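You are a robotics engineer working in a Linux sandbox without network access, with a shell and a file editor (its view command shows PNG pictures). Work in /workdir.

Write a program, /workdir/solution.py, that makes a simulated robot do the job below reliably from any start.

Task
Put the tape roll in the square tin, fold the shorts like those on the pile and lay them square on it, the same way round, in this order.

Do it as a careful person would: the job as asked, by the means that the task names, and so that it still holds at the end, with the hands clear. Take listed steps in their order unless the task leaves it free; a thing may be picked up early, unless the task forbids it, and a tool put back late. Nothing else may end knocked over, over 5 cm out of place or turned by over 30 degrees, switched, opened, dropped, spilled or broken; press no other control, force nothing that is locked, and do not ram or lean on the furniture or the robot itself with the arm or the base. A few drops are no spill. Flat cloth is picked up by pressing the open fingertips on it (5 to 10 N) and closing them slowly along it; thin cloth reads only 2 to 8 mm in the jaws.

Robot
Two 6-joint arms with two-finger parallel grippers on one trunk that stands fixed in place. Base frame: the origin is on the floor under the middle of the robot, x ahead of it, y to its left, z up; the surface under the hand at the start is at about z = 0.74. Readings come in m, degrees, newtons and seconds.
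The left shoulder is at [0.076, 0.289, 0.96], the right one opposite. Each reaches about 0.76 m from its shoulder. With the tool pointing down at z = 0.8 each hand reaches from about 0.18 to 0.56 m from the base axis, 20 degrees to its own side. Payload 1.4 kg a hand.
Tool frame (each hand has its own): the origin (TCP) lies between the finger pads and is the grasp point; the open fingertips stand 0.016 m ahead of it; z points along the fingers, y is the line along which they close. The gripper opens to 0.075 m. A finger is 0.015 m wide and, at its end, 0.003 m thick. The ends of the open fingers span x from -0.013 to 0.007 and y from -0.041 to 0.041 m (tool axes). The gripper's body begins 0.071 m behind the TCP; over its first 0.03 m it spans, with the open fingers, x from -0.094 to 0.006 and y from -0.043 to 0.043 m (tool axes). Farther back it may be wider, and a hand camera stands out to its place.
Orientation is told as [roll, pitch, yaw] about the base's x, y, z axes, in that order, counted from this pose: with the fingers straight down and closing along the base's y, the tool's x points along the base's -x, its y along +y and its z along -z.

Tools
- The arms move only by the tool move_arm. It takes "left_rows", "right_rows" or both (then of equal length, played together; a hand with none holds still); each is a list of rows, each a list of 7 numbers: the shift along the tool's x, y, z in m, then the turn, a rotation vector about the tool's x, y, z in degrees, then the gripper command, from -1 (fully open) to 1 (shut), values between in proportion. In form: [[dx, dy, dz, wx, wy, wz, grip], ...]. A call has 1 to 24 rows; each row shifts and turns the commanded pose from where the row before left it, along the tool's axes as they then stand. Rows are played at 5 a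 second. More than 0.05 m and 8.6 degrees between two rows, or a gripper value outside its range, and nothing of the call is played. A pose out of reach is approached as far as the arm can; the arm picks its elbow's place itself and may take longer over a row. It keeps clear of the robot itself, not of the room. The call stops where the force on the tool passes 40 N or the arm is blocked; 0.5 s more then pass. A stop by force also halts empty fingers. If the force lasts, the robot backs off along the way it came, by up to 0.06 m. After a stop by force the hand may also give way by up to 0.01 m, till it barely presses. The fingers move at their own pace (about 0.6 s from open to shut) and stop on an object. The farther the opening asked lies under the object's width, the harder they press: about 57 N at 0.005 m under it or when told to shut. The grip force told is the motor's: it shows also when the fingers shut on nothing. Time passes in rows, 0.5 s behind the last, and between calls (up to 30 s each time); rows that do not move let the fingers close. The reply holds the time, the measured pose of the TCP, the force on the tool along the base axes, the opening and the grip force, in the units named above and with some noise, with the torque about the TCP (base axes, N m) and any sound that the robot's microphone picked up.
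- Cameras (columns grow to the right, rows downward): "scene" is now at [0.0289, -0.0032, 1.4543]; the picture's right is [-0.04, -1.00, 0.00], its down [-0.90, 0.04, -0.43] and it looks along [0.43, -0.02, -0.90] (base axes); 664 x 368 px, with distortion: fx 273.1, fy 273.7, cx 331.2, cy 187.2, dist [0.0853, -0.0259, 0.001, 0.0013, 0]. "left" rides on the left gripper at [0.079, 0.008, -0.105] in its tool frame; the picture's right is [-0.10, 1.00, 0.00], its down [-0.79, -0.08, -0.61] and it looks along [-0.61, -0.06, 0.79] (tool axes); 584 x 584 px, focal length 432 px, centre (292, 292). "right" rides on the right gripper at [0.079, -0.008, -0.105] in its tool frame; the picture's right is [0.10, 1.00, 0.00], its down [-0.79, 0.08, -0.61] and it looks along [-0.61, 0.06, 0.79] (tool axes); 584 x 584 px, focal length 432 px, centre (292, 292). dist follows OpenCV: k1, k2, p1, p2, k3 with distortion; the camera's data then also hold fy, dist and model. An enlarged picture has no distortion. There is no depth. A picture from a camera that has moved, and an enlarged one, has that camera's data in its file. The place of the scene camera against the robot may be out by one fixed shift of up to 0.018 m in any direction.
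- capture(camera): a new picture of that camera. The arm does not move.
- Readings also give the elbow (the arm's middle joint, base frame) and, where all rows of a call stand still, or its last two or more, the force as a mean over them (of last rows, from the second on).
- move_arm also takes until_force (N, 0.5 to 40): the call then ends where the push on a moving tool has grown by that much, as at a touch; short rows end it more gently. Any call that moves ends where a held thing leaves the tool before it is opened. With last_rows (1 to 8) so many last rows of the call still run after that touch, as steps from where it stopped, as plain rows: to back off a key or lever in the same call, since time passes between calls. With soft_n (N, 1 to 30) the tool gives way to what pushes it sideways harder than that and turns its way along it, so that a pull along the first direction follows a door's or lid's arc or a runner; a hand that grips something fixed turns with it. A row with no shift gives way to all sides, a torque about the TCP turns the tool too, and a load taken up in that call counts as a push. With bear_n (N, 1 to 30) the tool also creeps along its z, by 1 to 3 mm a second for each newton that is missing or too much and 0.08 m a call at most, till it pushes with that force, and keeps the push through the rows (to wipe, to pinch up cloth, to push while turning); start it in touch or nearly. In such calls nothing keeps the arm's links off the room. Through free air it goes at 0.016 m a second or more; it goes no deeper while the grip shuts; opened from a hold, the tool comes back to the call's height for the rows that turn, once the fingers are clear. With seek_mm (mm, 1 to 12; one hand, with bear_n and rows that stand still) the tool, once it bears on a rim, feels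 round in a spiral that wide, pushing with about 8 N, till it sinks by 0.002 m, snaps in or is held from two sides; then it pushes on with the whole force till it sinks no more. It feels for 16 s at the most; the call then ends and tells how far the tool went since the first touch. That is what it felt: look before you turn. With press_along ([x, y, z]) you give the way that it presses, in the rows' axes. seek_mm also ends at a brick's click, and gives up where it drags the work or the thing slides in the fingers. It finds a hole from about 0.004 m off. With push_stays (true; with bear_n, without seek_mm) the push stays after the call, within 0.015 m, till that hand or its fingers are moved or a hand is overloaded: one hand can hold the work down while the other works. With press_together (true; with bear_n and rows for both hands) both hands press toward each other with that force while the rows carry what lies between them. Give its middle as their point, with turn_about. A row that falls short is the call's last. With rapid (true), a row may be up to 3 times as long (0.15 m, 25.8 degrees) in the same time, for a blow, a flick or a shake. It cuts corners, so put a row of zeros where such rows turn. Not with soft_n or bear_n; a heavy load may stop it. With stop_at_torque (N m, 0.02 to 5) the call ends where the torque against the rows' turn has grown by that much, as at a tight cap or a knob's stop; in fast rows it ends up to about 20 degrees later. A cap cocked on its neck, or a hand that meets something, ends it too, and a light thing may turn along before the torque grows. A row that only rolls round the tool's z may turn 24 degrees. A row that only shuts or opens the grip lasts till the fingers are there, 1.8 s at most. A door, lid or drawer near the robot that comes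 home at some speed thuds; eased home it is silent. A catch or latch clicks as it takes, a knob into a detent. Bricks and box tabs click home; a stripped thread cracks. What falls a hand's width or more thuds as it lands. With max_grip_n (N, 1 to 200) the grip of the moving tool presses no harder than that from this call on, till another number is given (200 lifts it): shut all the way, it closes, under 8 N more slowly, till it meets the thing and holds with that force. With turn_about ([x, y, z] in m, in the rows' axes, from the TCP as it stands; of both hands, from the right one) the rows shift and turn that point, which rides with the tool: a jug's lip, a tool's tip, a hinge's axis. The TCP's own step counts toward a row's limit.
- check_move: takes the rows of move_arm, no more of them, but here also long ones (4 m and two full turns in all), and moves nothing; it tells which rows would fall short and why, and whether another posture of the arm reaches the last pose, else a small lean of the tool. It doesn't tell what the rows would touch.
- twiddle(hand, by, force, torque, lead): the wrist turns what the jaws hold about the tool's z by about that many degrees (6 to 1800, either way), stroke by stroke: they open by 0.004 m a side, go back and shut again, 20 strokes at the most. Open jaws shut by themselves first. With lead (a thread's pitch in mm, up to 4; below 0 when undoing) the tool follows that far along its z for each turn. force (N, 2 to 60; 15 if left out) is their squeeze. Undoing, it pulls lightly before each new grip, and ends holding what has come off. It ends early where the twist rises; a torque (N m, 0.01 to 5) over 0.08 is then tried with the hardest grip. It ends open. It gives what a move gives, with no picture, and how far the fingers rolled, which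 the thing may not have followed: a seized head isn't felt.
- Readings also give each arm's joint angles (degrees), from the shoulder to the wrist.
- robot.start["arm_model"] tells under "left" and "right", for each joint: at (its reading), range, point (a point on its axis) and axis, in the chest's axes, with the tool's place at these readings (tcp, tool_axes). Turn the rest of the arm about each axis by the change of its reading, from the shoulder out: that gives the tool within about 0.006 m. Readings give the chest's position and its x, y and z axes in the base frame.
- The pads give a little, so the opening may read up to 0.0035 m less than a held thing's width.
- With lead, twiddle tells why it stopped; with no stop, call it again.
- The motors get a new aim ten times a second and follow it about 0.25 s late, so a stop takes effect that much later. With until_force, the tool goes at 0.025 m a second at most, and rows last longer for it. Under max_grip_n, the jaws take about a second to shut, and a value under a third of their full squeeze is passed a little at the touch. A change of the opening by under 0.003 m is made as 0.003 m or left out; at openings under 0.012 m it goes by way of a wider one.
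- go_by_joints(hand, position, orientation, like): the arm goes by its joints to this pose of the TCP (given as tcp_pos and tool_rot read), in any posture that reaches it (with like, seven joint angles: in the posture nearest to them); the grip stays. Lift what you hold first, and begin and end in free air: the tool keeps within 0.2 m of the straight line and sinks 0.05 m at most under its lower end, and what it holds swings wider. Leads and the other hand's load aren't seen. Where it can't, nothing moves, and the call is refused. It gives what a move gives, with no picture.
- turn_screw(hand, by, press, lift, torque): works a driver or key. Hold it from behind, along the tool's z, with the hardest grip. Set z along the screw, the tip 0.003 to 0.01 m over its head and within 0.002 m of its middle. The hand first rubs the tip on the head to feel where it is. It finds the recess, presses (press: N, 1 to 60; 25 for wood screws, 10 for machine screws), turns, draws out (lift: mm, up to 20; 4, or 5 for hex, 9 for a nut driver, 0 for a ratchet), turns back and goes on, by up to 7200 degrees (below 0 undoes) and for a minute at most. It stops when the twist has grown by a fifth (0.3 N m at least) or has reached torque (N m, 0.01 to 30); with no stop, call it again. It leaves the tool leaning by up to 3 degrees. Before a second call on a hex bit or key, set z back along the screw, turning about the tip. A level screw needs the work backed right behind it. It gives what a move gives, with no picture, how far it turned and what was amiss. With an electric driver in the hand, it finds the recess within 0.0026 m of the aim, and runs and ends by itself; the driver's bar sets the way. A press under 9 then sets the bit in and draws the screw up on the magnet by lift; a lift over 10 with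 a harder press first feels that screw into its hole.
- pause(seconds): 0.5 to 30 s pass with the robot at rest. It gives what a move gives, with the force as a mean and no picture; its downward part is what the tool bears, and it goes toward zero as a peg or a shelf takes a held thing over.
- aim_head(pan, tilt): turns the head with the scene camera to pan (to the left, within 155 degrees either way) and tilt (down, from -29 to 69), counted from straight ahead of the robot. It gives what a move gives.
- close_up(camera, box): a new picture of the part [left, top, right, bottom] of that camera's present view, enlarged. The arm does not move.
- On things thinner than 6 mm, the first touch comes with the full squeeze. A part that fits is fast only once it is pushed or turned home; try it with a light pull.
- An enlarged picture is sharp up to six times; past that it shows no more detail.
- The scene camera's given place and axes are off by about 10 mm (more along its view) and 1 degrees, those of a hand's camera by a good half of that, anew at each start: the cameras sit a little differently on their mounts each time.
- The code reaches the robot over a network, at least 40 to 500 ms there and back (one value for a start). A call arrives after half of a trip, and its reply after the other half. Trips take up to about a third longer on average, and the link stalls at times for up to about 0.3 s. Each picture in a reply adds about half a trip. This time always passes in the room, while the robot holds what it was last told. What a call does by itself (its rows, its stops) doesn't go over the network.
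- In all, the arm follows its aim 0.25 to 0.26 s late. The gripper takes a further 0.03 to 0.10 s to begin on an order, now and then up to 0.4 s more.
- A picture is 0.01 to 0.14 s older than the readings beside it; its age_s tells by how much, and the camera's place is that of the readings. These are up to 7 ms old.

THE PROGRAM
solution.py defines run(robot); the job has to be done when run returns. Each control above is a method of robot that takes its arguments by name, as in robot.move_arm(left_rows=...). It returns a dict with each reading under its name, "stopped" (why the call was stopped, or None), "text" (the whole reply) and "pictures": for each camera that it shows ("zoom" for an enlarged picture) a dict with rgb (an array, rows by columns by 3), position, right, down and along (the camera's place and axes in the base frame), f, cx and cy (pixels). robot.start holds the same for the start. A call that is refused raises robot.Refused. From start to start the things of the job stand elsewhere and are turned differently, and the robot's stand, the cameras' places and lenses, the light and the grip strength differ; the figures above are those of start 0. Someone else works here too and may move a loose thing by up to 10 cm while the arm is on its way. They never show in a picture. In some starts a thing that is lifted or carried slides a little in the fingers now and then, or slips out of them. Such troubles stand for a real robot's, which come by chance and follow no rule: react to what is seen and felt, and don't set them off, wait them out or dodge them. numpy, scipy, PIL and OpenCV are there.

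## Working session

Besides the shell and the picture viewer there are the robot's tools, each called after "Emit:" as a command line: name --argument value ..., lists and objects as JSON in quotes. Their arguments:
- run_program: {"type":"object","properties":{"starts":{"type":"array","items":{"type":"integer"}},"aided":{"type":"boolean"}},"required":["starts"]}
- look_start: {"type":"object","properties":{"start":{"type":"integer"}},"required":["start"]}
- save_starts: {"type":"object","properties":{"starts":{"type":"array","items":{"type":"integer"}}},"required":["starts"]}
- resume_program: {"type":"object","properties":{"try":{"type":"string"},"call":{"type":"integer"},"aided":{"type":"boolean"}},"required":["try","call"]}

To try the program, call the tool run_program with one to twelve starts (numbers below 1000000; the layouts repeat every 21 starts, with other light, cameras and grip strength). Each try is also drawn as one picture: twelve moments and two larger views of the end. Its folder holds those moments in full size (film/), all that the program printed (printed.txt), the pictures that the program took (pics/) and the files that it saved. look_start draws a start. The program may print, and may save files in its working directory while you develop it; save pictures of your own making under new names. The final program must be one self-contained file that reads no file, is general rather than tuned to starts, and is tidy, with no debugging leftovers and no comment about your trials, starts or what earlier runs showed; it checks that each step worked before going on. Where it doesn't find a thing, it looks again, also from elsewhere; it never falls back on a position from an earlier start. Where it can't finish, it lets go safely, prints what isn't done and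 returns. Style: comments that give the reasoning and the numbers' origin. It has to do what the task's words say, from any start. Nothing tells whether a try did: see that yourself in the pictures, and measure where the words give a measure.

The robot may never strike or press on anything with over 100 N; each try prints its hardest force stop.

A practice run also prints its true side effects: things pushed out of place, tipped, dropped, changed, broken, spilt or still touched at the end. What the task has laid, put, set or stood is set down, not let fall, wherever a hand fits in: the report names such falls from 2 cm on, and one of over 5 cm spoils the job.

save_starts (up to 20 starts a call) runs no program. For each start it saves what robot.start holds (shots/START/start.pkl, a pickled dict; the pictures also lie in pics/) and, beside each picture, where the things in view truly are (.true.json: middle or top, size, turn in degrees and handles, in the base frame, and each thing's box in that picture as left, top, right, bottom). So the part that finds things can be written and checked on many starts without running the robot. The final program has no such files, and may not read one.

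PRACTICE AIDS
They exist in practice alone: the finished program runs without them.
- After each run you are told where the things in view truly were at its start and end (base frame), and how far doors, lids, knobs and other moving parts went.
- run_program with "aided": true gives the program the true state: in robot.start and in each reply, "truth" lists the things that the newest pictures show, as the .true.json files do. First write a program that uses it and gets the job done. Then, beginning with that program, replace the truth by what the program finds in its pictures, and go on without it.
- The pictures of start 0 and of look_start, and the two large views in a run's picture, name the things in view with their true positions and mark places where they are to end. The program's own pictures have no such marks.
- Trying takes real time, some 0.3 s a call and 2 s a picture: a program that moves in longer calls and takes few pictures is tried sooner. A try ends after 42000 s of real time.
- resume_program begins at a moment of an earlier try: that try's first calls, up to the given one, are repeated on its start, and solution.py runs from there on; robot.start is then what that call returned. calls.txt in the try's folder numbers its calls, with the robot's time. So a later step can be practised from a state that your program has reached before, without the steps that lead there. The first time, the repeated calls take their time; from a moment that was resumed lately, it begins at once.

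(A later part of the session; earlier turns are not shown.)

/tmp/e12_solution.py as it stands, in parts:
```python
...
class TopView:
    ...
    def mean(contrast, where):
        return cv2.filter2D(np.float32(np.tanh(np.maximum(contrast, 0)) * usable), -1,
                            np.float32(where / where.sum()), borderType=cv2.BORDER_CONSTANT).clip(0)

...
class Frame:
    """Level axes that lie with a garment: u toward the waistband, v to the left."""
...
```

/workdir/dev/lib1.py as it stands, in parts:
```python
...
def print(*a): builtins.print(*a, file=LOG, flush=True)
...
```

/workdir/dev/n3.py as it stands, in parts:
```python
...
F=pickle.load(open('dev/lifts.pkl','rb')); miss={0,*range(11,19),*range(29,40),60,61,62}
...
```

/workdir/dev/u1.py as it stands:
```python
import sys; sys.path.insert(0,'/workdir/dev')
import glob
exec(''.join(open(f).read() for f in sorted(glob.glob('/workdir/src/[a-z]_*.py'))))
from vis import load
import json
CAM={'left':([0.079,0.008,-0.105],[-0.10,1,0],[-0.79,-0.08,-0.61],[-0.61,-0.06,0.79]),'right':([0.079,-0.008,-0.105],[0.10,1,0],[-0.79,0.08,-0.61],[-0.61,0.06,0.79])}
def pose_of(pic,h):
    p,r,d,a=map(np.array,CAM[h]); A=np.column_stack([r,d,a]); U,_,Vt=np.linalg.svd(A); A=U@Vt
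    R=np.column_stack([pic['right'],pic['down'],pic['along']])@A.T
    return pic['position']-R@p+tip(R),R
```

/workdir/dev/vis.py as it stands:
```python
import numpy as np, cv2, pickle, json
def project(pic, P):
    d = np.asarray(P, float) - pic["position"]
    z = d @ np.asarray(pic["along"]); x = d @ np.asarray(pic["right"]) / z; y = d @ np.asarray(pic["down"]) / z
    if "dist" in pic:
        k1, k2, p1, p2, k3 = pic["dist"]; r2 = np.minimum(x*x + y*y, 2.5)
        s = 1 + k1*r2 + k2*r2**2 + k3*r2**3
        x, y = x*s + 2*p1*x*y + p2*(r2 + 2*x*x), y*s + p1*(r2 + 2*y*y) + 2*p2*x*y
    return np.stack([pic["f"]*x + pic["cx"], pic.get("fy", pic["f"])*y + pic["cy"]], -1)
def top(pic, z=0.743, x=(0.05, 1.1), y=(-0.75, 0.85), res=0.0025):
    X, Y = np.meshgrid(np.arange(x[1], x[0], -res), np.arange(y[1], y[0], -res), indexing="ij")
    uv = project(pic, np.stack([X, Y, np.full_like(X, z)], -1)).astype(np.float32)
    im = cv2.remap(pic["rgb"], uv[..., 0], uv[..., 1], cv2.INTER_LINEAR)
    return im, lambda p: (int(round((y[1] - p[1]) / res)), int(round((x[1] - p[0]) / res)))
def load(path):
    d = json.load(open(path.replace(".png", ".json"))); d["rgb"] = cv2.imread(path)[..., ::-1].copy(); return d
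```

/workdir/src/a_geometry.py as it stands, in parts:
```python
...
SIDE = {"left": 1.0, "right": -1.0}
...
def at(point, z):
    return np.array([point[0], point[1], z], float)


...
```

```bash
cd /workdir; cat src/c_vision.py
```

```text
# -------------------------------------------------------------------- vision

LENGTH = 0.47  # of the shorts, from the waist edge to the hems
# Their cut: one half of the outline, (along, across) from the middle of the waist edge round to the crotch.
PATTERN = np.array([(0, 0), (0, 0.15), (0.009, 0.195), (-0.038, 0.196), (-0.1, 0.232), (-0.18, 0.264),
                    (-0.25, 0.28), (-0.283, 0.283), (-0.305, 0.298), (-LENGTH, 0.314), (-LENGTH, 0.036),
                    (-0.298, 0.017), (-0.281, 0)])
PLATE = 0.16  # the dark plate that carries the arms juts out this far, 0.11 above the table
CELL = 0.002  # of a top view: a little finer than the scene camera's pixels on the table


def project(pic, points):
    d = np.asarray(points, float) - pic["position"]
    depth = np.maximum(d @ pic["along"], 1e-3)
    x, y = d @ pic["right"] / depth, d @ pic["down"] / depth
    if "dist" in pic:
        k1, k2, p1, p2, k3 = pic["dist"]
        r2 = np.minimum(x * x + y * y, 2.5)  # outside the picture the polynomial would fold back
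        s = 1 + k1 * r2 + k2 * r2 ** 2 + k3 * r2 ** 3
        x, y = x * s + 2 * p1 * x * y + p2 * (r2 + 2 * x * x), y * s + p1 * (r2 + 2 * y * y) + 2 * p2 * x * y
    return np.stack([pic["f"] * x + pic["cx"], pic.get("fy", pic["f"]) * y + pic["cy"]], -1)


def ground(pic, pixels, z):
    """Where the rays through pixels of an undistorted picture meet the height z."""
    x, y = ((pixels - [pic["cx"], pic["cy"]]) / pic["f"]).T
    rays = pic["along"] + np.outer(x, pic["right"]) + np.outer(y, pic["down"])
    return pic["position"] + rays * ((z - pic["position"][2]) / np.minimum(rays[:, 2], -1e-3))[:, None]


def on_table(pic):
    """The place on the table for each pixel."""
    shape = pic["rgb"].shape
    return ground(pic, np.indices(shape[:2])[::-1].reshape(2, -1).T, TABLE).reshape(shape)


def camera_axes(pic):
    return np.array([pic["right"], pic["down"], pic["along"]])


def moved(pic, shift, turn=(0, 0, 0), about=(0, 0, 0)):
    """The picture with its camera shifted, and turned (in radians) about a point."""
    Q = Rotation.from_rotvec(turn).as_matrix()
    return {**pic, "position": about + Q @ (np.asarray(pic["position"]) - about) + shift,
            **{k: Q @ pic[k] for k in ("right", "down", "along")}}


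def channels(rgb):
    return np.moveaxis(cv2.GaussianBlur(np.asarray(rgb, np.float32), (0, 0), 0.8), -1, 0)


def blue(rgb):
    """Cloth. The colour tests are ratios, for any light, with a floor against grain."""
    r, g, b = channels(rgb)
    return np.uint8(b - np.maximum(r, g) > 7 + 0.11 * b)


def red(rgb):
    r, g, b = channels(rgb)
    return np.uint8(r - np.maximum(g, b) > 8 + 0.3 * r)


def square(size):
    return np.ones((size, size), np.uint8)


class TopView:
    """A picture redrawn from above, as if all in it lay at the height z."""

    def __init__(self, pic, z, low=(0.05, -0.7), high=(1.05, 0.8)):
        self.pic, self.low = pic, np.array(low[:2])
        X, Y = np.meshgrid(np.arange(low[0], high[0], CELL), np.arange(low[1], high[1], CELL))
        pixels = np.float32(project(pic, np.stack([X, Y, np.full_like(X, z)], -1)))
        self.seen = cv2.remap(pic.get("free", np.ones(pic["rgb"].shape[:2], np.uint8)), pixels, None, cv2.INTER_NEAREST)
        self.rgb = cv2.remap(np.float32(pic["rgb"]), pixels, None, cv2.INTER_LINEAR)

    def cell(self, points):
        return (np.asarray(points)[..., :2] - self.low) / CELL

    def place(self, cells):
        xy = self.low + np.asarray(cells, float) * CELL
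        return np.concatenate([xy, np.zeros_like(xy[..., :1])], -1)


def find_tape(pic, **region):
    """The middle of the red ring, 0.05 across and 0.019 high, or None."""
    view = TopView(pic, TABLE + 0.01, **region)
    rings = cv2.findContours(red(view.rgb), cv2.RETR_EXTERNAL, cv2.CHAIN_APPROX_NONE)[0]
    found = []
    for ring in rings:
        m = cv2.moments(cv2.convexHull(ring))
        area = m["m00"] * CELL ** 2  # 0.002 from above, more with its side in view
        if 0.0012 < area < 0.0045 and cv2.minEnclosingCircle(ring)[1] * CELL < 0.045:
            found.append((abs(area - 0.0025), view.place([m["m10"] / m["m00"], m["m01"] / m["m00"]])))
    return min(found, key=lambda f: f[0])[1] if found else None


def find_tin(pic, least, **region):
    """The middle and heading of the tin, or None.

    Its colour is much like the table's, so it is found by its rim: four edges
    in a square of 0.108, 0.03 up, round a plain floor. Four clear edges score 1.
    """
    view = TopView(pic, TABLE + 0.03, **region)
    usable = cv2.erode(view.seen & ~(blue(view.rgb) | red(view.rgb)), square(7))
    gy, gx = np.gradient(np.log(channels(view.rgb)[0] + 15) / 0.05)
    X, Y = np.meshgrid(*[np.arange(-40, 41) * CELL] * 2)

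    def mean(contrast, where):
        return cv2.filter2D(np.float32(np.tanh(np.maximum(contrast, 0)) * usable), -1,
                            np.float32(where / where.sum()), borderType=cv2.BORDER_CONSTANT).clip(0)

    clutter = mean(np.hypot(gx, gy), np.hypot(X, Y) < 0.03)
    best = None
    for heading in range(-45, 45, 5):
        sides = [mean(abs(c * gx + s * gy) - abs(c * gy - s * gx),
                      (abs(c * X + s * Y - 0.054) < 0.0026) & (abs(c * Y - s * X) < 0.046))
                 for c, s, _ in (axes(heading + a)[0] for a in (0, 90, 180, 270))]
        _, score, _, cell = cv2.minMaxLoc(np.mean(np.sqrt(sides), axis=0) ** 2 - 0.5 * clutter)
        if score > least:
            least, best = score, (view.place(cell), heading)
    return best


class Cloth:
    """A patch of cloth in a scene picture, taken as an upright slab between two heights."""

    def __init__(self, view, contour, levels):
        self.view, self.levels = view, levels
        self.outline = view.place(contour[:, 0])
        self.area = cv2.contourArea(contour) * CELL ** 2
        self.mask = mask = cv2.drawContours(np.zeros_like(view.seen), [contour], 0, 1, -1)
        outside, inside = (cv2.distanceTransform(m, cv2.DIST_L2, cv2.DIST_MASK_PRECISE) for m in (1 - mask, mask))
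        self.field = cv2.GaussianBlur(outside - inside, (0, 0), 1.0) * CELL

    def distance(self, points):
        """How far the points lie outside the outline; below 0 inside."""
        cells = self.view.cell(points)[:, ::-1]
        within = np.clip(cells, 0, np.array(self.field.shape) - 1)
        return map_coordinates(self.field, within.T, order=1) + norm(cells - within) * CELL


def cloths(pic, low, high):
    """The garments that a scene picture shows whole, for edges this far above the table."""
    views = [TopView(pic, TABLE + z) for z in (low, high)]
    mask = cv2.morphologyEx(blue(views[0].rgb) & blue(views[1].rgb), cv2.MORPH_OPEN, square(3))
    found = [Cloth(views[0], c, (TABLE + low, TABLE + high))
             for c in cv2.findContours(mask, cv2.RETR_EXTERNAL, cv2.CHAIN_APPROX_NONE)[0]
             if cv2.contourArea(c) * CELL ** 2 > 0.04]  # folded shorts cover 0.07 square metres
    return [c for c in found if views[0].seen[cv2.dilate(c.mask, square(5)) > 0].all()]


def edge(outline, out, start, end):
    """A point on the outline's side that faces `out`, between two fractions of its breadth, and its normal."""
    along = outline @ np.cross(Z, out)
    cuts = along.min() + np.ptp(along) * np.linspace(start, end, 16)
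    strips = (outline[(along >= a) & (along <= b)] for a, b in zip(cuts, cuts[1:]))
    points = np.array([strip[np.argmax(strip @ out)] for strip in strips if len(strip)])
    dx, dy, x, y = cv2.fitLine(np.float32(points[:, :2] * 1000), cv2.DIST_HUBER, 0, 0.01, 0.001)[:, 0]
    normal = np.array([dy, -dx, 0], float)
    return np.array([x, y, 0]) / 1000, normal * np.sign(normal @ out)


class Frame:
    """Level axes that lie with a garment: u toward the waistband, v to the left."""

    def __init__(self, cloth, origin, heading):
        self.cloth, self.origin, self.heading = cloth, origin, heading
        self.u, self.v = axes(heading)

    def point(self, u, v, z=TABLE):
        return at(self.origin + u * self.u + v * self.v, z)

    def coordinates(self, points):
        return (points - self.origin) @ self.u, (points - self.origin) @ self.v

    def crossings(self, cloth, u, within=0.004):
        """The v of the points of a cloth's outline that lie at this u."""
        along, across = self.coordinates(cloth.outline)
        if abs(along - u).min() >= within:
            raise Failed("the shorts don't lie where they did")
        return across[abs(along - u) < within]


def pile_frame(cloth):
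    """From the pile's near left corner, where its two folds meet.

    The heading comes from the left and far sides: the near one also shows the lower pair.
    """
    outline = cloth.outline
    u, v = axes(min(range(-44, 45), key=lambda a: np.prod(np.ptp(outline @ np.transpose(axes(a)), axis=0))))
    near, _ = edge(outline, -u, 0.1, 0.8)
    left, to_left = edge(outline, v, 0.15, 0.85)
    _, ahead = edge(outline, u, 0.5, 0.92)  # the waistband is the left part of the far side
    heading = (heading_of(to_left) - 90 + heading_of(ahead)) / 2
    u, v = axes(heading)
    return Frame(cloth, (near @ u) * u + (left @ v) * v, heading)


def fit_pattern(cloth):
    """The spread-out shorts' frame, and the rise and turn of the scene camera that give them their true cut.

    Uncorrected, that camera's errors stretch or shrink lengths on the table by some per cent.
    """
    camera = cloth.view.pic["position"]
    rays = cloth.outline[::8] + cloth.levels[0] * Z - camera
    corners, sides = PATTERN[:-1], np.diff(PATTERN, axis=0)

    def mismatch(x):
        turned = Rotation.from_rotvec(at(x[4:], 0)).apply(rays)
        points = camera + turned * (rays[:, 2:] - x[3]) / turned[:, 2:]
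        along, across = Frame(cloth, at(x, 0), x[2]).coordinates(points)
        offsets = np.c_[along, abs(across)][:, None] - corners
        feet = np.clip((offsets * sides).sum(-1) / norm(sides) ** 2, 0, 1)[..., None] * sides
        return np.r_[norm(offsets - feet).min(axis=1), 0.1 * x[3:]]

    waist, ahead = edge(cloth.outline, axes(0)[0], 0.38, 0.62)
    x = [*waist[:2], heading_of(ahead), 0, 0, 0]
    for stray in (0.01, 0.002):  # hidden or rumpled parts lie farther off, and count little
        x = least_squares(mismatch, x, x_scale=[1, 1, 100, 1, 1, 1], loss="cauchy", f_scale=stray).x
    return Frame(cloth, at(x, 0), x[2]), x[3], at(x[4:], 0)


def with_hems(cloth, shorts):
    """The shorts' patch, with the legs continued to their full length where the robot's dark plate hides them."""
    view = cloth.view
    bright = channels(view.rgb).min(axis=0)
    hidden = np.uint8(bright < 0.5 * np.median(bright[cv2.dilate(cloth.mask, square(21)) > cloth.mask]))
    hidden = cv2.dilate(cv2.morphologyEx(hidden & ~blue(view.rgb), cv2.MORPH_OPEN, square(11)), square(9))
    rows, columns = np.indices(hidden.shape)
    u, v = shorts.coordinates(view.place(np.stack([columns, rows], -1)))
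    mask = cloth.mask.copy()
    strips = np.round(v / CELL)
    legs = np.unique(strips[(mask > 0) & (cv2.dilate(hidden, square(7)) > 0)])
    mask[(hidden > 0) & np.isin(strips, legs) & (u > -LENGTH) & (u < -LENGTH / 2)] = 1
    return Cloth(view, max(cv2.findContours(mask, cv2.RETR_EXTERNAL, cv2.CHAIN_APPROX_NONE)[0], key=len), cloth.levels)


def mount_error(pic, point, R):
    """How far a hand's camera sits from its given place (tool axes), or None.

    It is the shift that puts the open fingertips where they show against cloth.
    """
    tips = np.array([point - tip(R) + R @ [0.007, y, 0.016] for y in (-0.039, 0.039)])
    bright = channels(pic["rgb"]).max(axis=0)
    cloth = cv2.medianBlur(blue(pic["rgb"]), 5)
    if not cloth.any():
        return None
    dark = cv2.morphologyEx(np.uint8(bright < np.median(bright[cloth > 0])) & ~cloth, cv2.MORPH_OPEN, square(7))
    seen = []
    for corner in project(pic, tips).astype(int) - 80:  # a centimetre of error is about 30 pixels
        window = dark[corner[1]:corner[1] + 200, corner[0]:corner[0] + 160]
        _, labels, stats, _ = cv2.connectedComponentsWithStats(window)
        if len(stats) < 2:
            return None
        rows, columns = np.nonzero(labels == 1 + np.argmax(stats[1:, cv2.CC_STAT_AREA]))
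        seen.append(corner + [columns[rows < rows.min() + 4].mean(), rows.min() - 1])
    fit = least_squares(lambda d: (project(moved(pic, R @ d), tips) - seen).ravel(), np.zeros(3), x_scale=0.01)
    return fit.x if abs(fit.fun).max() < 8 else None


def free_view(pic, point, R, opening):
    """The part of a hand's picture that its fingers and its body leave free."""
    def pixels(corners):
        return project(pic, point - tip(R) + np.array(corners) @ R.T).astype(np.int32)

    free = np.zeros(pic["rgb"].shape[:2], np.uint8)
    free[4:pixels([[0.006, 0, -0.045]])[0, 1], 4:-4] = 1
    finger = np.array([[0.007, 0.037, 0.016], [0.007, 0.042, 0.016], [-0.013, 0.036, 0.016],
                       [-0.05, 0.034, -0.06], [0.007, 0.066, -0.045]]) - [0, (OPEN - opening) / 2, 0]
    for side in (-1, 1):
        hull = cv2.convexHull(pixels(finger * [1, side, 1]))
        cv2.polylines(cv2.fillPoly(free, [hull], 0), [hull], True, 0, 30)
    return free


def cloth_mask(pic):
    """The cloth in a hand's picture, and where it could show."""
    cloth = cv2.medianBlur(blue(pic["rgb"]), 7)
    bright = channels(pic["rgb"]).max(axis=0)
    bright /= np.percentile(bright[cloth > 0], 70) if cloth.any() else 255
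    hidden = PLATE + (0.07 if pic["position"][0] < PLATE + 0.04 else -0.04)  # seen from behind, it hides more
    plate = np.uint8((bright < 0.7) & (on_table(pic)[..., 0] < hidden)) & ~cloth
    free = pic["free"] & ~cv2.dilate(cv2.morphologyEx(plate, cv2.MORPH_OPEN, square(17)), square(21))
    # Deep shade on cloth and the gaps between its layers are too dark to show a colour.
    cloth |= (bright < 0.2) & cv2.dilate(cloth, square(61))
    cloth |= cv2.morphologyEx(cloth, cv2.MORPH_CLOSE, square(31)) & (bright < 0.5)
    patches = cv2.connectedComponents(free & ~cloth)[1]
    cloth |= (np.bincount(patches.ravel(), (bright < 0.5).ravel() - 0.9) > 0)[patches]
    patches = cv2.connectedComponents(cv2.morphologyEx(cloth & free, cv2.MORPH_CLOSE, square(9)))[1]
    large = np.bincount(patches.ravel(), blue(pic["rgb"]).ravel()) > 2000  # not the blue specks about the room
    return np.uint8(large[patches] & (patches > 0)), cv2.erode(free, square(5))


def fringe(pic, point):
    """How many pixels of cloth show between the lifted fingertips and the bare table.

    A held edge is drawn in to the jaws; a ply that they have missed hangs far below them.
    """
    column, row = project(pic, point).astype(int)
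    cloth = cv2.morphologyEx(cv2.medianBlur(blue(pic["rgb"]), 7), cv2.MORPH_CLOSE, square(11))[:row - 10]
    patches = cv2.connectedComponents(1 - cloth)[1]
    bare = np.argwhere(np.isin(patches, patches[0]) & (patches > 0))
    return norm(bare - [row, column]).min(initial=row)


def locate(pic, point, R, garments, likely=(0.02, 0.02, 0.009, 0.045, 0.045, 0.055)):
    """The true pose, among the scene picture's garments, of a hand that reads (point, R), or None.

    The hand is shifted, and turned about its wrist, where most of its error
    arises, till the cloth's edges in its picture fall on their outlines.
    The likely sizes of shift and turn are in m and radians.
    """
    cloth, free = cloth_mask(pic)
    wrist = point - (HAND + WRIST / 2) * R[:, 2]

    def sample(mask, spacing):
        pixels = np.argwhere(mask)[:, ::-1]
        return pixels[np.unique(pixels // spacing @ [1000, 1], return_index=True)[1]]

    def distance(error, pixels):
        """From the outlines, against the doubt that grows with slant (for the cloth's height) and range."""
        camera = moved(pic, *np.split(error * likely, 2), wrist)
        rays = ground(camera, pixels, TABLE) - camera["position"]
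        doubt = 0.001 + 0.003 * norm(rays[:, :2]) / abs(rays[:, 2]) + 0.005 * np.minimum(norm(rays), 0.6)
        return np.min([g.distance(ground(camera, pixels, z)) for g in garments for z in g.levels], axis=0) / doubt

    area, rim = sample(free, 20), sample((cv2.dilate(cloth, square(3)) - cloth) & free, 10)
    if len(rim) < 25:
        return None
    sign = np.where(cloth[area[:, 1], area[:, 0]], 1, -1)

    def refined(error):
        """Neighbours on an edge err alike, so each counts half; the arctangent mutes strays, gently at first."""
        for reach in (2, 1):
            fit = least_squares(lambda e: np.r_[reach * np.arctan(distance(e, rim) / 2 / reach), e], error, max_nfev=20)
            error = fit.x
        return fit

    # An outline with steps in it nearly fits in several ways, so the best of many guesses are all followed up.
    guesses = sorted(np.random.default_rng(0).normal(size=(400, 6)) * [1.5, 1.5, 1, 1, 1, 1],
                     key=lambda error: np.clip(distance(error, area) * sign, 0, 3).sum() + error @ error)
    fit = min(map(refined, guesses[:12]), key=lambda f: f.cost)
    shift, turn = np.split(fit.x * likely, 2)
    Q = Rotation.from_rotvec(turn).as_matrix()
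    fitting = np.mean(abs(distance(fit.x, rim)) < 1.5)
    effect = np.c_[np.eye(3), np.cross(np.eye(3), point - wrist).T] * likely
    unsure = np.sqrt(np.diag(effect @ np.linalg.inv(fit.jac.T @ fit.jac) @ effect.T))  # large along a lone edge
    return (wrist + shift + Q @ (point - wrist), Q @ R) if fitting > 0.7 and unsure.max() < 0.009 else None
```

```bash
cd /workdir; grep -n "waist_offset" dev/*.py; cat dev/piles.py; python dev/piles.py 078 -1 4 0.001; ls runs | tail -30
```

```text
dev/dry2.py:36:J=ns['Job']; ns['fringe']=lambda *a:9; ns['locate']=lambda pic,p,R,g,**k:(p+SH*(not k),R); ns['mount_error']=lambda *a:np.zeros(3); J.centre_over=lambda s,f,w:True; J.waist_offset=lambda s,p:0.0; J.check_stack=lambda s,p:s.arms.park()
dev/drylib.py:36:J=ns['Job']; ns['fringe']=lambda *a:9; ns['locate']=lambda pic,p,R,g,**k:(p+SH*(not k),R); ns['mount_error']=lambda *a:np.zeros(3); J.centre_over=lambda s,f,w:True; J.waist_offset=lambda s,p:0.0; J.check_stack=lambda s,p:s.arms.park()
dev/e11.py:8:wrap(Job, "waist_offset", _mid)
dev/e14.py:8:wrap(Job, "waist_offset", _mid)
dev/e6.py:8:wrap(Job, "waist_offset", _mid)
dev/e9.py:8:wrap(Job, "waist_offset", _mid)
dev/e9.py:54:        self.waist_offset(pile)
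dev/faults.py:16:go('heap',waist_offset=lambda *a:None)
"""piles.py run idx cols res [starts] : top-down views in the pile's frame from the idx-th zooms, with the pile's first outline"""
exec(open('/workdir/dev/u1.py').read())
run=sys.argv[1]; idx=[int(i) for i in sys.argv[2].split(',')]; cols=int(sys.argv[3]); res=float(sys.argv[4]); only=sys.argv[5:]
ds=sorted(glob.glob(f'runs/{run}_start*'),key=lambda d:int(d.split('start')[1])); ims=[]
for i in idx:
  for d in ds:
    if only and d.split('start')[1] not in only: continue
    sc=sorted(glob.glob(d+'/pics/*scene.png')); zs=sorted(glob.glob(d+'/pics/*zoom.png')) or sc
    if len(zs)<abs(i): continue
    first=load(sc[1]); _,rise,turn=fit_pattern(max(cloths(moved(first,0),*FLAT),key=lambda c:c.area)); turn=camera_axes(first)@turn
    fix=lambda p: moved(p,rise*Z,turn@camera_axes(p),p['position']); first=fix(first)
    f=pile_frame(min(cloths(first,*PILED),key=lambda c:c.area))
    B,A=np.meshgrid(np.arange(0.06,-0.38,-res),np.arange(0.33,-0.06,-res)); W=f.point(0,0,0.768)+A[...,None]*f.u+B[...,None]*f.v
    top=lambda pic,dz: cv2.remap(pic['rgb'],np.float32(project(pic,W+dz*Z)),None,cv2.INTER_CUBIC)
    im=top(fix(load(zs[i])),0.016); m=blue(im)>0; im=np.clip(255*(im/255.)**1.0*170/np.median(im[...,2][m]),0,255).astype(np.uint8)
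    c=max(cv2.findContours(blue(top(first,0)),cv2.RETR_EXTERNAL,cv2.CHAIN_APPROX_NONE)[0],key=cv2.contourArea)
    for x,y in c[::3,0]: im[y,x]=(255,0,0)
    cv2.line(im,(5,25),(5+int(0.025/res),25),(255,0,0),2)
    cv2.putText(im,d.split('start')[1],(3,14),0,0.5,(255,0,0),2); ims.append(im)
while len(ims)%cols: ims.append(np.zeros_like(ims[0]))
cv2.imwrite('m0.png',np.vstack([np.hstack(ims[i:i+cols]) for i in range(0,len(ims),cols)])[...,::-1])
076_start301
076_start302
076_start303
076_start304
076_start305
076_start306
076_start307
077_start264
077_start271
077_start280
077_start281
077_start292
077_start301
077_start302
077_start306
078_start308
078_start309
078_start310
078_start311
078_start312
078_start313
078_start314
078_start315
078_start316
078_start321
078_start322
078_start323
079_start308
080_start315
081_start309
```

View /workdir/m0.png

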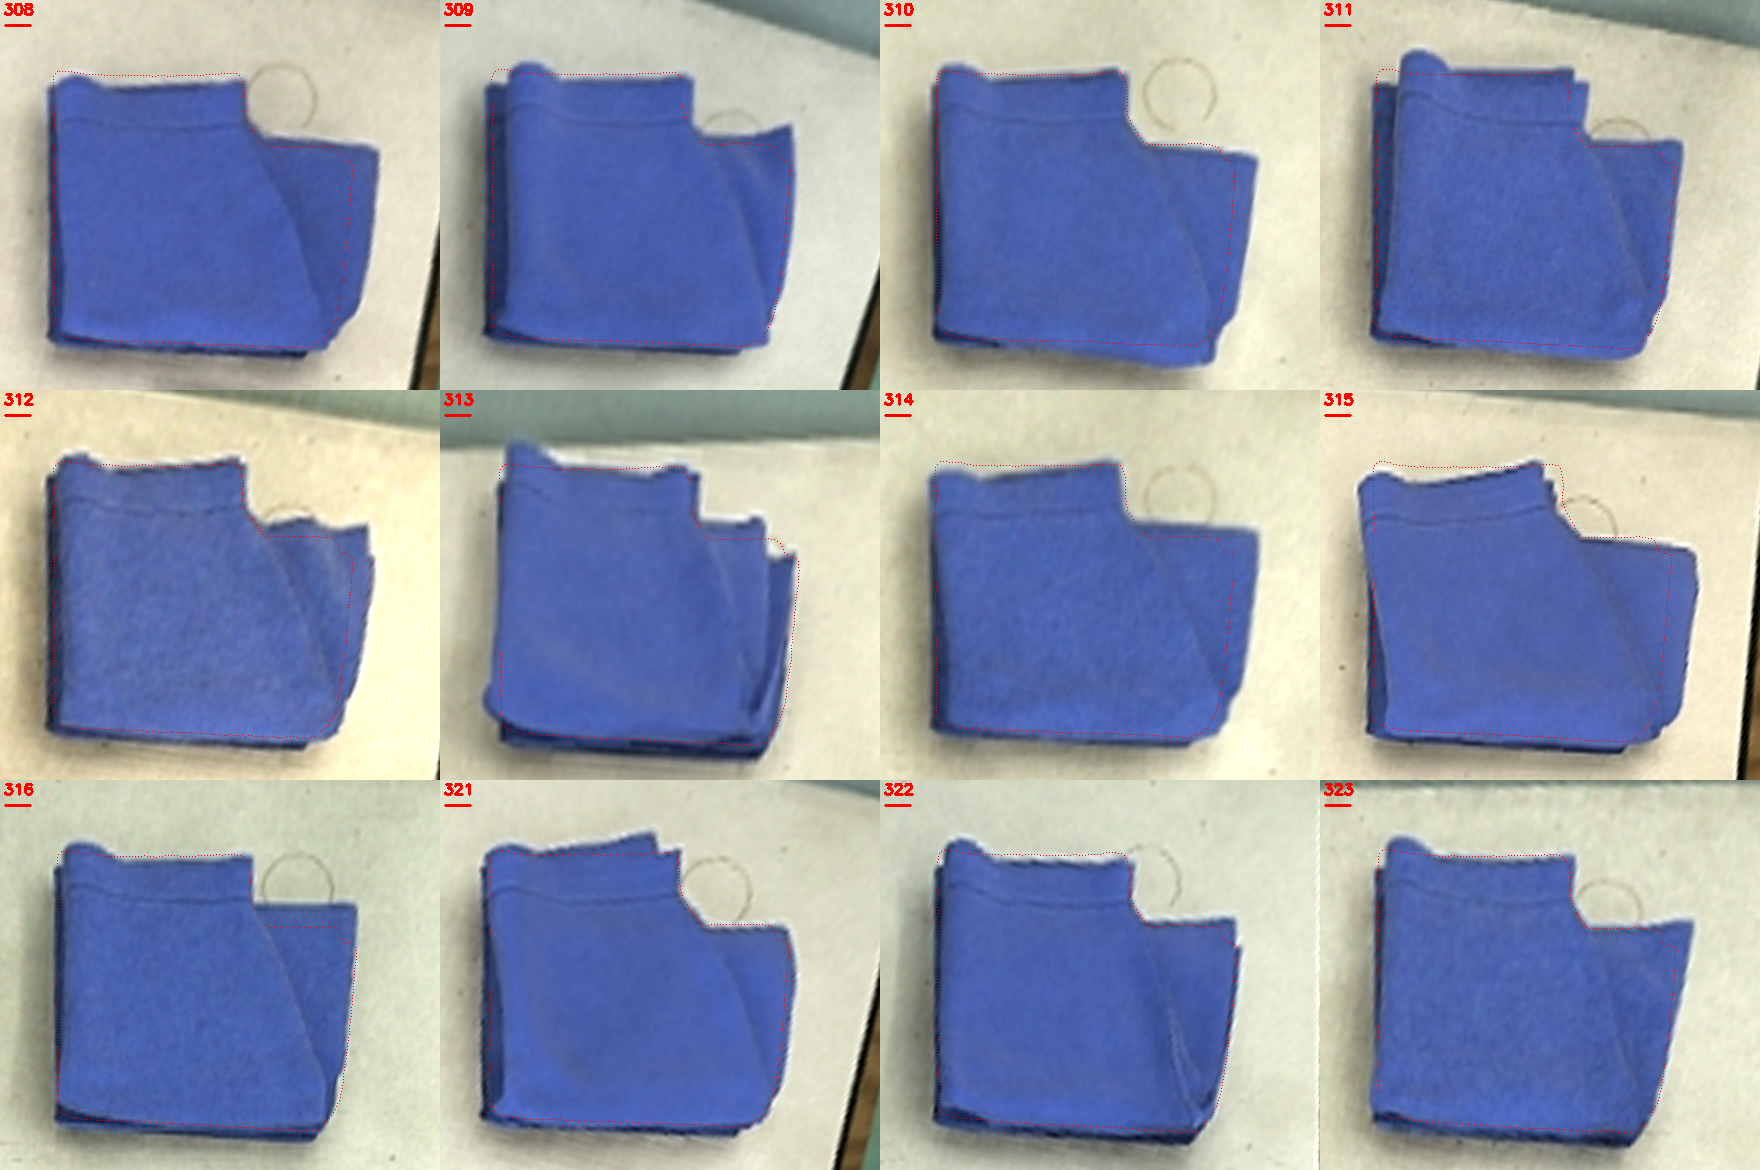

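```bash
cd /workdir; ls shots | head -30; cat shots/0/pics/*scene*.true.json | head -150; ls runs/078_start308 runs/078_start308/pics | head -80; cat dev/e6.py dev/hook.py
```

```text
0
1
10
11
12
13
14
15
16
17
18
19
2
3
4
5
6
7
8
9
{"time_s": 0.0, "things": [{"name": "tape roll", "centre": [0.384, -0.188, 0.749], "size": [0.05, 0.05, 0.019], "yaw": -75.0, "tilt": 0, "foot_top_z": [0.74, 0.759], "box": [374, 174, 393, 192]}, {"name": "tin", "top": [0.383, -0.368, 0.744], "size": [0.104, 0.104], "yaw": -93.0}, {"name": "blue work shorts", "centre": [0.534, 0.186, 0.743], "corners": [[0.784, 0.368, 0.751], [0.312, 0.514, 0.747], [0.281, -0.119, 0.746], [0.765, -0.025, 0.747]], "top_z": 0.758, "own_corners": [[0.312, 0.514, 0.747], [0.281, -0.119, 0.746], [0.765, -0.025, 0.747], [0.784, 0.368, 0.751]], "lies_open": 1.0, "neck": [0.776, 0.174, 0.742], "box": [133, 84, 364, 220]}, {"name": "square tin", "centre": [0.383, -0.368, 0.755], "size": [0.11, 0.11, 0.03], "yaw": -93.0, "tilt": 0, "foot_top_z": [0.74, 0.77], "box": [424, 160, 472, 199]}, {"name": "folded work shorts", "centre": [0.675, -0.322, 0.764], "size": [0.317, 0.278, 0.016], "yaw": -88.0, "tilt": 0, "foot_top_z": [0.756, 0.772], "box": [360, 71, 465, 137]}, {"name": "folded work shorts", "centre": [0.669, -0.332, 0.748], "size": [0.317, 0.278, 0.016], "yaw": -90.0, "tilt": 0, "foot_top_z": [0.737, 0.758], "box": [398, 131, 461, 137]}]}runs/078_start308:
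calls.txt
film
film.png
pics
printed.txt
solution.py

runs/078_start308/pics:
000_left.json
000_left.png
000_right.json
000_right.png
000_scene.json
000_scene.png
005_scene.json
005_scene.png
009_left.json
009_left.png
010_right.json
010_right.png
012_scene.json
012_scene.png
016_right.json
016_right.png
024_right.json
024_right.png
033_scene.json
033_scene.png
034_scene.json
034_scene.png
038_left.json
038_left.png
041_left.json
041_left.png
045_left.json
045_left.png
048_left.json
048_left.png
061_scene.json
061_scene.png
062_scene.json
062_scene.png
066_left.json
066_left.png
067_right.json
067_right.png
070_left.json
070_left.png
071_right.json
071_right.png
077_left.json
077_left.png
078_right.json
078_right.png
087_right.json
087_right.png
096_scene.json
096_scene.png
097_left.json
097_left.png
098_right.json
098_right.png
100_left.json
100_left.png
101_right.json
101_right.png
107_scene.json
107_scene.png
def pile_of(): return G.pile if G.k is not None else G.seen
def _taken(s, r): G.seen = r[0]; log("  lifted", widths())
wrap(Job, "take_up", _taken)
wrap(Job, "fold_in_half", lambda s, r: G.k is None or report("folded", G.shorts))
wrap(Job, "swing_down", lambda s, r, swing: log("landed", mm(G.seen.coordinates(swing[-1]["left"][0])), widths()))
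def _mid(s, r, pile):
    log("  waist", r and round(r * 1000)); report("mid", pile_of())
wrap(Job, "waist_offset", _mid)
_check = Job.check_stack
def _c(s, pile):
    s.arms.park(); report("end", pile_of()); _check(s, pile)
Job.check_stack = _c
wrap(Job, "resight", lambda s, r, h, pile: log("at", h[0], mm([*pile.coordinates(at(r, 0)), r[2] - PILE_TOP])))
_notch = fringe
def fringe(*a):
    r = _notch(*a); log("notch", r); G.k is None or report("up", G.shorts); return r


# ==== development only
import sys, pickle, builtins, time, traceback
LOG = open('log.txt', 'w')
def log(*a): builtins.print(*a, file=LOG, flush=True)
HEMS = [[0.2965, 0.1975], [0.2695, 0.2555], [0.275, 0.2665], [0.214, 0.186], [0.2865, 0.2805], [0.2135, 0.282], [0.2965, 0.16], [0.277, 0.29], [0.246, 0.276], [0.187, 0.174], [0.271, 0.274], [0.255, 0.306], [0.306, 0.226], [0.194, 0.1845], [0.282, 0.234], [0.2935, 0.173], [0.212, 0.1665], [0.243, 0.248], [0.2285, 0.203], [0.2945, 0.293]]
PILES = @PILES@
def things(r):
    t = r.get("truth", []); return t["things"] if isinstance(t, dict) else t
def mm(v): return "(" + ",".join(f"{1000*x:.0f}" for x in v) + ")"
class G: pass
def setup(robot):
    G.robot = robot; G.k = None
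    if not things(robot.start): log("pile ?"); return
    t = [t for t in things(robot.start) if t["name"] == "blue work shorts"][0]; C = np.array(t["own_corners"])
    hem = at((C[0] + C[1]) / 2, 0); G.k = int(np.argmin([norm(hem[:2] - q) for q in HEMS]))
    G.shorts = Frame(None, hem, heading_of((C[2] + C[3]) / 2 - hem)); x, y, a = PILES[G.k]; G.pile = Frame(None, np.array([x, y, 0]), a)
    log("pile", G.k, x, y, a)
def report(tag, frame, zoom=True):
    c = project(G.scene, frame.point(0.2, -0.15))
    r = G.robot.close_up(camera="scene", box=[int(c[0] - 130), max(0, int(c[1] - 90)), int(c[0] + 130), int(c[1] + 100)])
    for t in things(r):
        if t["name"] == "blue work shorts":
            C = np.array(t["own_corners"] + [t["neck"]]); a, b = frame.coordinates(C)
            log(tag, " ".join(f"{n}({x*100:.1f},{y*100:.1f},{(c[2]-TABLE)*100:.1f})" for n, x, y, c in zip(("HL", "HR", "WR", "WL", "N"), a, b, C)), "top", t["top_z"], t["lies_open"], "w", mm([G.job.arms.width(h) * 10 for h in SIDE]))
            if tag == "end": log("corners", np.round(100 * np.transpose(frame.coordinates(np.array(t["corners"] + [t["centre"]]))), 1).tolist())
def wrap(cls, name, after):
    f = getattr(cls, name)
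    def g(self, *a, **k):
        r = f(self, *a, **k); after(self, r, *a, **k); return r
    setattr(cls, name, g)
def _play(self, r, paths, **k):
    if not r: log("  PLAY failed", round(self.reply["time"], 1), self.reply["stopped"], [(k, v) for k, v in self.reply.items() if "reach" in k])
wrap(Arms, "play", _play)
wrap(Job, "sight", lambda s, r, P, *a: log("  sight", *[h[0] + mm(p - P[h][0]) + mm(P[h][1] @ turn_between(P[h][1], R) / 1000) for h, (p, R) in r.items()]))
wrap(Job, "check_cameras", lambda s, r: log("  mount", round(s.scene_error[0] * 1000), np.degrees(s.scene_error[1]).round(1), {h[0]: mm(v) for h, v in s.mount.items()}))
wrap(Job, "pick_tape", lambda s, r, *a: log("  pick", r, mm(s.arms.pose("right")[0]), s.arms.width("right")))
wrap(Job, "place_tape", lambda s, r, *a: log("  place", mm(s.arms.pose("right")[0]), s.arms.width("right"), s.arms.reply["time"]))
wrap(Job, "pinch", lambda s, r, poses, *a: log("  pinch", *[f"{h[0]} w={s.arms.width(h)*1000:.1f} d={mm(r[h][0]-p)} r={np.round(R@turn_between(R,r[h][1])).astype(int)}" for h, (p, R) in poses.items()]))
_locate = locate
def locate(pic, point, R, garments, **k):
    r = _locate(pic, point, R, garments, **k); log("    re" if k else "    locate", None if r is None else mm(r[0] - point)); return r
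class Spy:
    def __init__(s, r): s.r = r; s.t = 0
    def pause(s, **k):
        r = s.r.pause(**k); s.t = r['time'] * (r['time'] > 5); return r
    def __getattr__(s, n): return getattr(s.r, n)
    def move_arm(s, **k):
        r = s.r.move_arm(**k)
        if getattr(s, "t", 0) and k.get("rapid"): log("    rapid", len(k["right_rows"]), round(r["time"] - s.t, 2))
        s.t = 0
        if r["stopped"]: log("    stop", round(r["time"], 1), r["stopped"][:200], r["left_force"], r["right_force"])
        return r
wrap(Job, "scene_picture", lambda s, r: setattr(G, "scene", r))
wrap(Job, "withdraw", lambda s, r: log("  withdraw", round(s.arms.reply["time"]), *[sys.exc_info()[1]] * (sys.exc_info()[1] is not None)))
_init = Job.__init__
def _i(s, robot):
    setup(robot); G.job = s; _init(s, Spy(robot))
Job.__init__ = _i
def widths(): return mm([G.job.arms.width(h) * 10 for h in SIDE])

_run = run
def run(robot):
    try: _run(robot)
    except Exception as x: log(traceback.format_exc()); print("EXCEPTION", repr(x))
```

```bash
cd /workdir; for d in runs/07[2-9]* runs/08*; do if [ -f $d/log.txt ]; then echo $d; grep -E "^(folded|up|mid|end|corners|landed|  waist)" $d/log.txt | cut -c1-170; fi; done | tail -120
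```

```text
runs/075_start293
runs/077_start264
folded HL(0.8,-32.4,1.7) HR(0.1,-31.8,0.2) WR(47.9,-19.5,0.4) WL(47.2,-18.4,1.4) N(47.2,-0.4,2.0) top 0.772 0.51 w (746,750)
up HL(6.6,-32.0,2.7) HR(5.2,-32.3,1.3) WR(46.3,-20.0,0.5) WL(44.9,-19.4,1.8) N(45.6,-1.3,2.4) top 0.815 0.44 w (32,68)
landed (72,-37) (31,64)
  waist -15
mid HL(17.5,-28.3,3.4) HR(19.9,-30.4,1.7) WR(27.2,-21.2,3.0) WL(25.9,-21.0,5.2) N(27.7,-2.0,4.7) top 0.838 0.28 w (31,64)
end HL(16.8,-28.9,3.3) HR(19.1,-30.9,2.6) WR(26.2,-20.1,3.4) WL(24.6,-19.6,5.6) N(26.1,-0.8,4.8) top 0.809 0.31 w (747,749)
corners [[1.3, -0.4], [-1.9, -25.9], [19.1, -30.9], [26.1, -0.8], [11.3, -13.7]]
runs/077_start271
folded HL(0.5,-30.0,2.0) HR(0.2,-31.7,0.2) WR(47.9,-19.5,0.6) WL(47.4,-17.5,1.6) N(47.5,0.1,1.0) top 0.769 0.51 w (747,744)
up HL(5.7,-29.8,1.5) HR(3.6,-30.9,0.8) WR(45.9,-19.6,0.7) WL(45.2,-17.5,2.0) N(45.4,0.0,1.1) top 0.818 0.44 w (81,50)
landed (96,-42) (81,50)
  waist -27
mid HL(15.2,-31.6,2.3) HR(24.1,-30.8,0.6) WR(28.5,-23.2,0.5) WL(28.4,-21.2,4.2) N(30.2,-3.9,2.5) top 0.834 0.29 w (81,50)
end HL(14.7,-30.3,3.3) HR(21.0,-29.0,4.2) WR(25.1,-20.6,3.6) WL(23.7,-18.4,5.4) N(25.4,-0.7,3.9) top 0.809 0.32 w (750,750)
corners [[0.3, 0.8], [-1.2, -26.4], [21.0, -29.0], [25.2, -0.5], [10.6, -13.0]]
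runs/077_start280
folded HL(0.6,-32.5,1.6) HR(0.4,-31.8,0.2) WR(47.7,-19.3,0.5) WL(47.2,-18.3,1.0) N(47.4,-0.6,2.1) top 0.772 0.51 w (745,750)
up HL(6.0,-32.3,2.2) HR(4.5,-31.4,1.3) WR(46.2,-19.3,0.6) WL(45.2,-18.7,1.7) N(45.4,-0.7,2.5) top 0.816 0.44 w (42,46)
landed (130,-54) (42,43)
  waist -7
mid HL(20.0,-31.5,0.5) HR(23.4,-30.2,0.6) WR(30.5,-18.9,0.4) WL(29.8,-18.5,3.0) N(30.6,-0.0,3.6) top 0.818 0.3 w (42,43)
end HL(16.6,-31.4,2.6) HR(19.6,-30.1,3.7) WR(26.7,-18.2,3.5) WL(25.1,-17.9,5.0) N(25.6,1.0,5.0) top 0.804 0.32 w (750,750)
corners [[1.1, 1.2], [-1.7, -25.9], [19.6, -30.1], [25.6, 1.0], [11.4, -12.7]]
runs/077_start281
folded HL(0.7,-30.3,2.5) HR(0.1,-31.8,0.2) WR(48.0,-19.6,0.5) WL(47.2,-17.7,1.6) N(47.5,0.0,1.2) top 0.769 0.52 w (747,747)
up HL(4.5,-29.7,2.5) HR(3.4,-31.3,0.5) WR(45.4,-20.3,0.5) WL(44.8,-18.3,1.8) N(45.5,-0.7,1.3) top 0.819 0.43 w (62,68)
landed (132,-53) (47,65)
  waist -19
mid HL(20.8,-30.0,0.6) HR(23.8,-30.0,0.6) WR(29.8,-22.4,0.7) WL(29.5,-20.5,3.3) N(32.1,-3.2,1.8) top 0.816 0.29 w (47,65)
end HL(17.9,-29.9,3.3) HR(20.5,-29.3,4.4) WR(26.2,-21.2,3.8) WL(25.0,-19.3,5.2) N(27.9,-1.7,4.1) top 0.803 0.31 w (750,744)
corners [[1.4, 0.9], [-0.5, -25.6], [20.5, -29.3], [27.9, -1.7], [11.8, -12.8]]
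runs/077_start292
folded HL(0.6,-32.6,1.5) HR(0.1,-31.8,0.2) WR(48.0,-19.4,0.4) WL(46.8,-19.1,1.2) N(47.2,-0.8,2.2) top 0.77 0.5 w (746,748)
up HL(4.9,-31.2,2.3) HR(2.4,-31.1,0.7) WR(45.7,-19.2,0.5) WL(44.2,-19.3,1.7) N(44.2,-0.7,2.5) top 0.816 0.44 w (67,77)
landed (113,-68) (55,52)
  waist -13
mid HL(20.3,-29.4,2.0) HR(24.1,-29.7,0.6) WR(29.7,-19.3,0.4) WL(28.9,-19.9,3.4) N(29.6,-0.9,4.1) top 0.827 0.3 w (55,52)
end HL(17.5,-28.4,3.3) HR(21.2,-28.1,4.2) WR(26.5,-17.0,3.6) WL(24.7,-17.7,5.0) N(24.9,1.6,5.0) top 0.8 0.32 w (750,750)
corners [[-0.3, 1.3], [-1.3, -26.2], [21.2, -28.1], [25.0, 1.7], [11.0, -12.1]]
runs/077_start301
folded HL(-0.6,-30.1,1.9) HR(0.3,-31.8,0.2) WR(47.9,-19.5,0.5) WL(46.8,-19.0,1.7) N(47.5,-0.6,1.9) top 0.771 0.51 w (751,747)
up HL(3.0,-28.4,1.9) HR(2.6,-30.0,0.6) WR(45.7,-19.7,0.6) WL(44.3,-19.0,2.0) N(45.0,-0.6,2.0) top 0.819 0.42 w (81,48)
landed (137,-57) (81,44)
  waist -13
mid HL(21.5,-29.1,1.5) HR(24.0,-29.4,2.3) WR(29.9,-19.9,0.6) WL(28.7,-19.5,4.2) N(31.0,-1.6,3.5) top 0.829 0.29 w (78,44)
end HL(18.2,-28.5,3.4) HR(20.1,-28.1,4.8) WR(26.1,-18.4,3.7) WL(23.9,-18.2,5.2) N(25.7,0.5,5.2) top 0.805 0.31 w (751,751)
corners [[-0.4, 1.3], [-1.9, -24.7], [20.1, -28.1], [26.0, 0.3], [11.0, -11.8]]
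runs/077_start302
folded HL(0.7,-29.9,2.0) HR(0.2,-31.8,0.2) WR(47.8,-19.5,0.6) WL(47.5,-17.0,1.5) N(47.5,0.2,0.8) top 0.768 0.51 w (749,749)
up HL(5.4,-29.7,2.0) HR(3.0,-31.0,0.8) WR(45.5,-19.6,0.6) WL(45.0,-17.0,1.8) N(45.0,0.1,0.9) top 0.82 0.44 w (65,46)
landed (139,-64) (61,46)
  waist -22
mid HL(21.1,-30.4,2.4) HR(24.4,-30.1,2.1) WR(29.3,-22.8,0.7) WL(29.1,-21.1,3.2) N(32.0,-3.8,2.2) top 0.826 0.29 w (61,42)
end HL(17.6,-29.8,3.5) HR(20.6,-29.8,4.3) WR(25.6,-22.3,3.7) WL(24.5,-20.4,5.1) N(27.8,-2.8,4.4) top 0.806 0.31 w (749,749)
corners [[1.2, 0.3], [-1.5, -25.6], [20.6, -29.8], [27.8, -2.8], [11.5, -13.6]]
runs/077_start306
folded HL(0.6,-32.8,1.7) HR(0.5,-31.7,0.2) WR(47.6,-19.2,0.5) WL(47.1,-17.9,0.9) N(47.2,-0.4,2.2) top 0.774 0.51 w (747,750)
up HL(3.7,-30.7,1.9) HR(2.7,-30.8,0.2) WR(45.7,-19.4,0.6) WL(44.5,-19.1,1.6) N(45.2,-1.2,2.7) top 0.819 0.44 w (62,77)
landed (64,-20) (47,68)
  waist 4
mid HL(18.5,-28.6,3.3) HR(20.9,-30.1,3.2) WR(29.0,-17.6,2.6) WL(27.0,-19.0,4.5) N(27.0,0.2,5.5) top 0.838 0.29 w (47,68)
end HL(18.1,-28.9,3.3) HR(19.7,-30.4,4.3) WR(27.2,-17.2,3.3) WL(25.2,-18.5,4.7) N(25.2,0.7,5.6) top 0.809 0.32 w (747,750)
corners [[0.4, -0.2], [-1.1, -27.4], [19.7, -30.4], [25.4, 1.1], [11.0, -13.2]]
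runs/079_start308
runs/080_start315
runs/081_start309
```

```bash
cd /workdir; tail -22 runs/078_start308/calls.txt | cut -c1-330; cat runs/078_start308/pics/097_left.json; cat dev/u1.py
```

```text
66 103.0 s move_arm
67 108.7 s move_arm
68 110.0 s move_arm
69 111.2 s move_arm
70 111.3 s capture
71 116.9 s move_arm
72 118.1 s pause
73 120.1 s move_arm
74 121.1 s move_arm
75 122.3 s move_arm
76 123.7 s move_arm
77 123.8 s capture
78 124.0 s capture
79 124.8 s capture
80 126.9 s move_arm
81 127.0 s capture
82 127.8 s capture
83 129.7 s move_arm
84 130.8 s move_arm
85 132.5 s move_arm
86 136.5 s move_arm
87 136.6 s capture
{"position": [0.4793, -0.0406, 0.848], "right": [0.4867, 0.0017, 0.8736], "down": [-0.8124, -0.3667, 0.4533], "along": [0.3211, -0.9304, -0.177], "f": 432.0, "cx": 292.0, "cy": 292.0, "age_s": 0.028}import sys; sys.path.insert(0,'/workdir/dev')
import glob
exec(''.join(open(f).read() for f in sorted(glob.glob('/workdir/src/[a-z]_*.py'))))
from vis import load
import json
CAM={'left':([0.079,0.008,-0.105],[-0.10,1,0],[-0.79,-0.08,-0.61],[-0.61,-0.06,0.79]),'right':([0.079,-0.008,-0.105],[0.10,1,0],[-0.79,0.08,-0.61],[-0.61,0.06,0.79])}
def pose_of(pic,h):
    p,r,d,a=map(np.array,CAM[h]); A=np.column_stack([r,d,a]); U,_,Vt=np.linalg.svd(A); A=U@Vt
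    R=np.column_stack([pic['right'],pic['down'],pic['along']])@A.T
    return pic['position']-R@p+tip(R),R
```

```bash
cd /workdir; cat > dev/hem2.py <<'EOF'
exec(open('/workdir/dev/u1.py').read())
import pickle
L=pickle.load(open('dev/layouts.pkl','rb')); R=np.load('dev/hem.npy'); D=[]
for r in R:
    s=int(r[0]); k=s%21; F=Frame(None,at(L[k]['o'],0),L[k]['ppsi'])
    d=[d for r in ('068','076','078','082','083','084') for d in glob.glob(f'runs/{r}_start{s}')][0]
    row=[]
    for h in SIDE:
        ps=sorted(glob.glob(d+f'/pics/*{h}.json'))[-2:]
        P=[pose_of({k:np.array(v) for k,v in json.load(open(p)).items()},h)[0] for p in ps]
        row.append(100*(P[1]-P[0])@F.v)
    D.append(row)
D=np.array(D); over=R[:,6]-R[:,4]; w=R[:,2]; hem=R[:,7]; N=R[:,8]; m=D.mean(1)
np.set_printoptions(precision=1,suppress=True,linewidth=150)
T=np.c_[R[:,0],R[:,1],w,over,D,hem,N]; print(T[np.argsort(hem)])
def fit(y,*x):
    X=np.c_[(np.ones(len(y)),*x)]; c=np.linalg.lstsq(X,y,rcond=None)[0]; print(np.round(c,2).tolist(),round(np.std(X@c-y),2))
fit(hem,over,m); fit(hem,over,D[:,1]); fit(hem,over,m,w); fit(N,w,m); fit(N,w,m,over); fit(m,np.clip(-0.6*w,-1.4,0.6))
EOF
python dev/hem2.py
```

```text
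[[308.   14.    0.4   2.   -0.6  -0.6 -33.4   0.2]
 [315.    0.    2.7   3.3  -0.7  -0.5 -33.    2.4]
 [310.   16.    0.8   2.4  -0.6  -0.6 -32.7  -0.1]
 [291.   18.    2.3   2.2  -1.5  -1.5 -32.3   0.2]
 [301.    7.   -0.1   1.9   0.1   0.1 -31.6   2.2]
 [289.   16.   -0.3   1.   -0.    0.  -31.4  -1.3]
 [294.    0.    1.8   1.8  -0.5  -0.5 -31.4   1.6]
 [296.    2.   -0.    1.4  -0.1  -0.  -31.4   0.3]
 [292.   19.   -1.1   2.2   1.1   1.  -31.3   0.7]
 [290.   17.    1.1   0.   -1.4  -1.4 -31.2  -0.1]
 [323.    8.   -1.3   1.7   0.2   0.2 -31.1  -0.4]
 [288.   15.    0.1   1.3  -0.7  -0.7 -31.1  -0.4]
 [312.   18.    1.3   1.5  -0.8  -0.7 -31.    0.3]
 [302.    8.   -2.8   1.8   0.3   0.2 -30.9  -2.6]
 [303.    9.   -0.4   1.4  -0.   -0.1 -30.7  -1.3]
 [297.    3.    0.1   0.   -0.3  -0.3 -30.6  -0.3]
 [311.   17.   -0.7   0.4  -0.   -0.  -30.5  -2.4]
 [304.   10.   -0.7   0.6  -0.1  -0.  -30.5  -1.4]
 [298.    4.    0.3  -0.5   0.    0.1 -30.4   0.6]
 [307.   13.   -1.4   1.2   0.1   0.1 -30.2  -0.8]
 [316.    1.   -0.1  -0.5  -0.2  -0.2 -30.2  -0.3]
 [287.   14.   -1.    0.6   0.1  -0.  -30.2  -1.5]
 [284.   11.   -1.6   0.7   0.    0.1 -30.1  -2.1]
 [321.    6.    1.6  -0.   -0.6  -0.3 -30.    1.3]
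 [285.   12.   -0.8  -0.5   0.4   0.5 -29.8  -1. ]
 [322.    7.   -0.4   0.6   0.   -0.  -29.7   0.3]
 [305.   11.   -1.6   1.3   0.2   0.2 -29.6  -1.1]
 [299.    5.   -0.4  -0.2   0.2   0.3 -29.6   0.2]
 [313.   19.   -2.    0.6   1.2   1.3 -29.5  -0.8]
 [295.    1.   -1.   -0.4   0.2   0.4 -29.   -1.4]
 [306.   12.   -1.8  -0.3   0.8   1.1 -29.   -0.5]
 [309.   15.    0.8   0.1  -0.7  -0.7 -28.8  -0.4]
 [286.   13.    0.1  -0.4  -0.6  -0.6 -28.4   0. ]
 [300.    6.   -1.    0.2  -0.1   0.2 -28.4  -1.2]]
[-29.7, -0.92, 0.53] 0.67
[-29.72, -0.91, 0.54] 0.67
[-29.82, -0.89, 0.19, -0.2] 0.66
[0.14, 1.17, 1.42] 0.66
[-0.03, 1.13, 1.41, 0.18] 0.64
[-0.15, 0.75] 0.36
```

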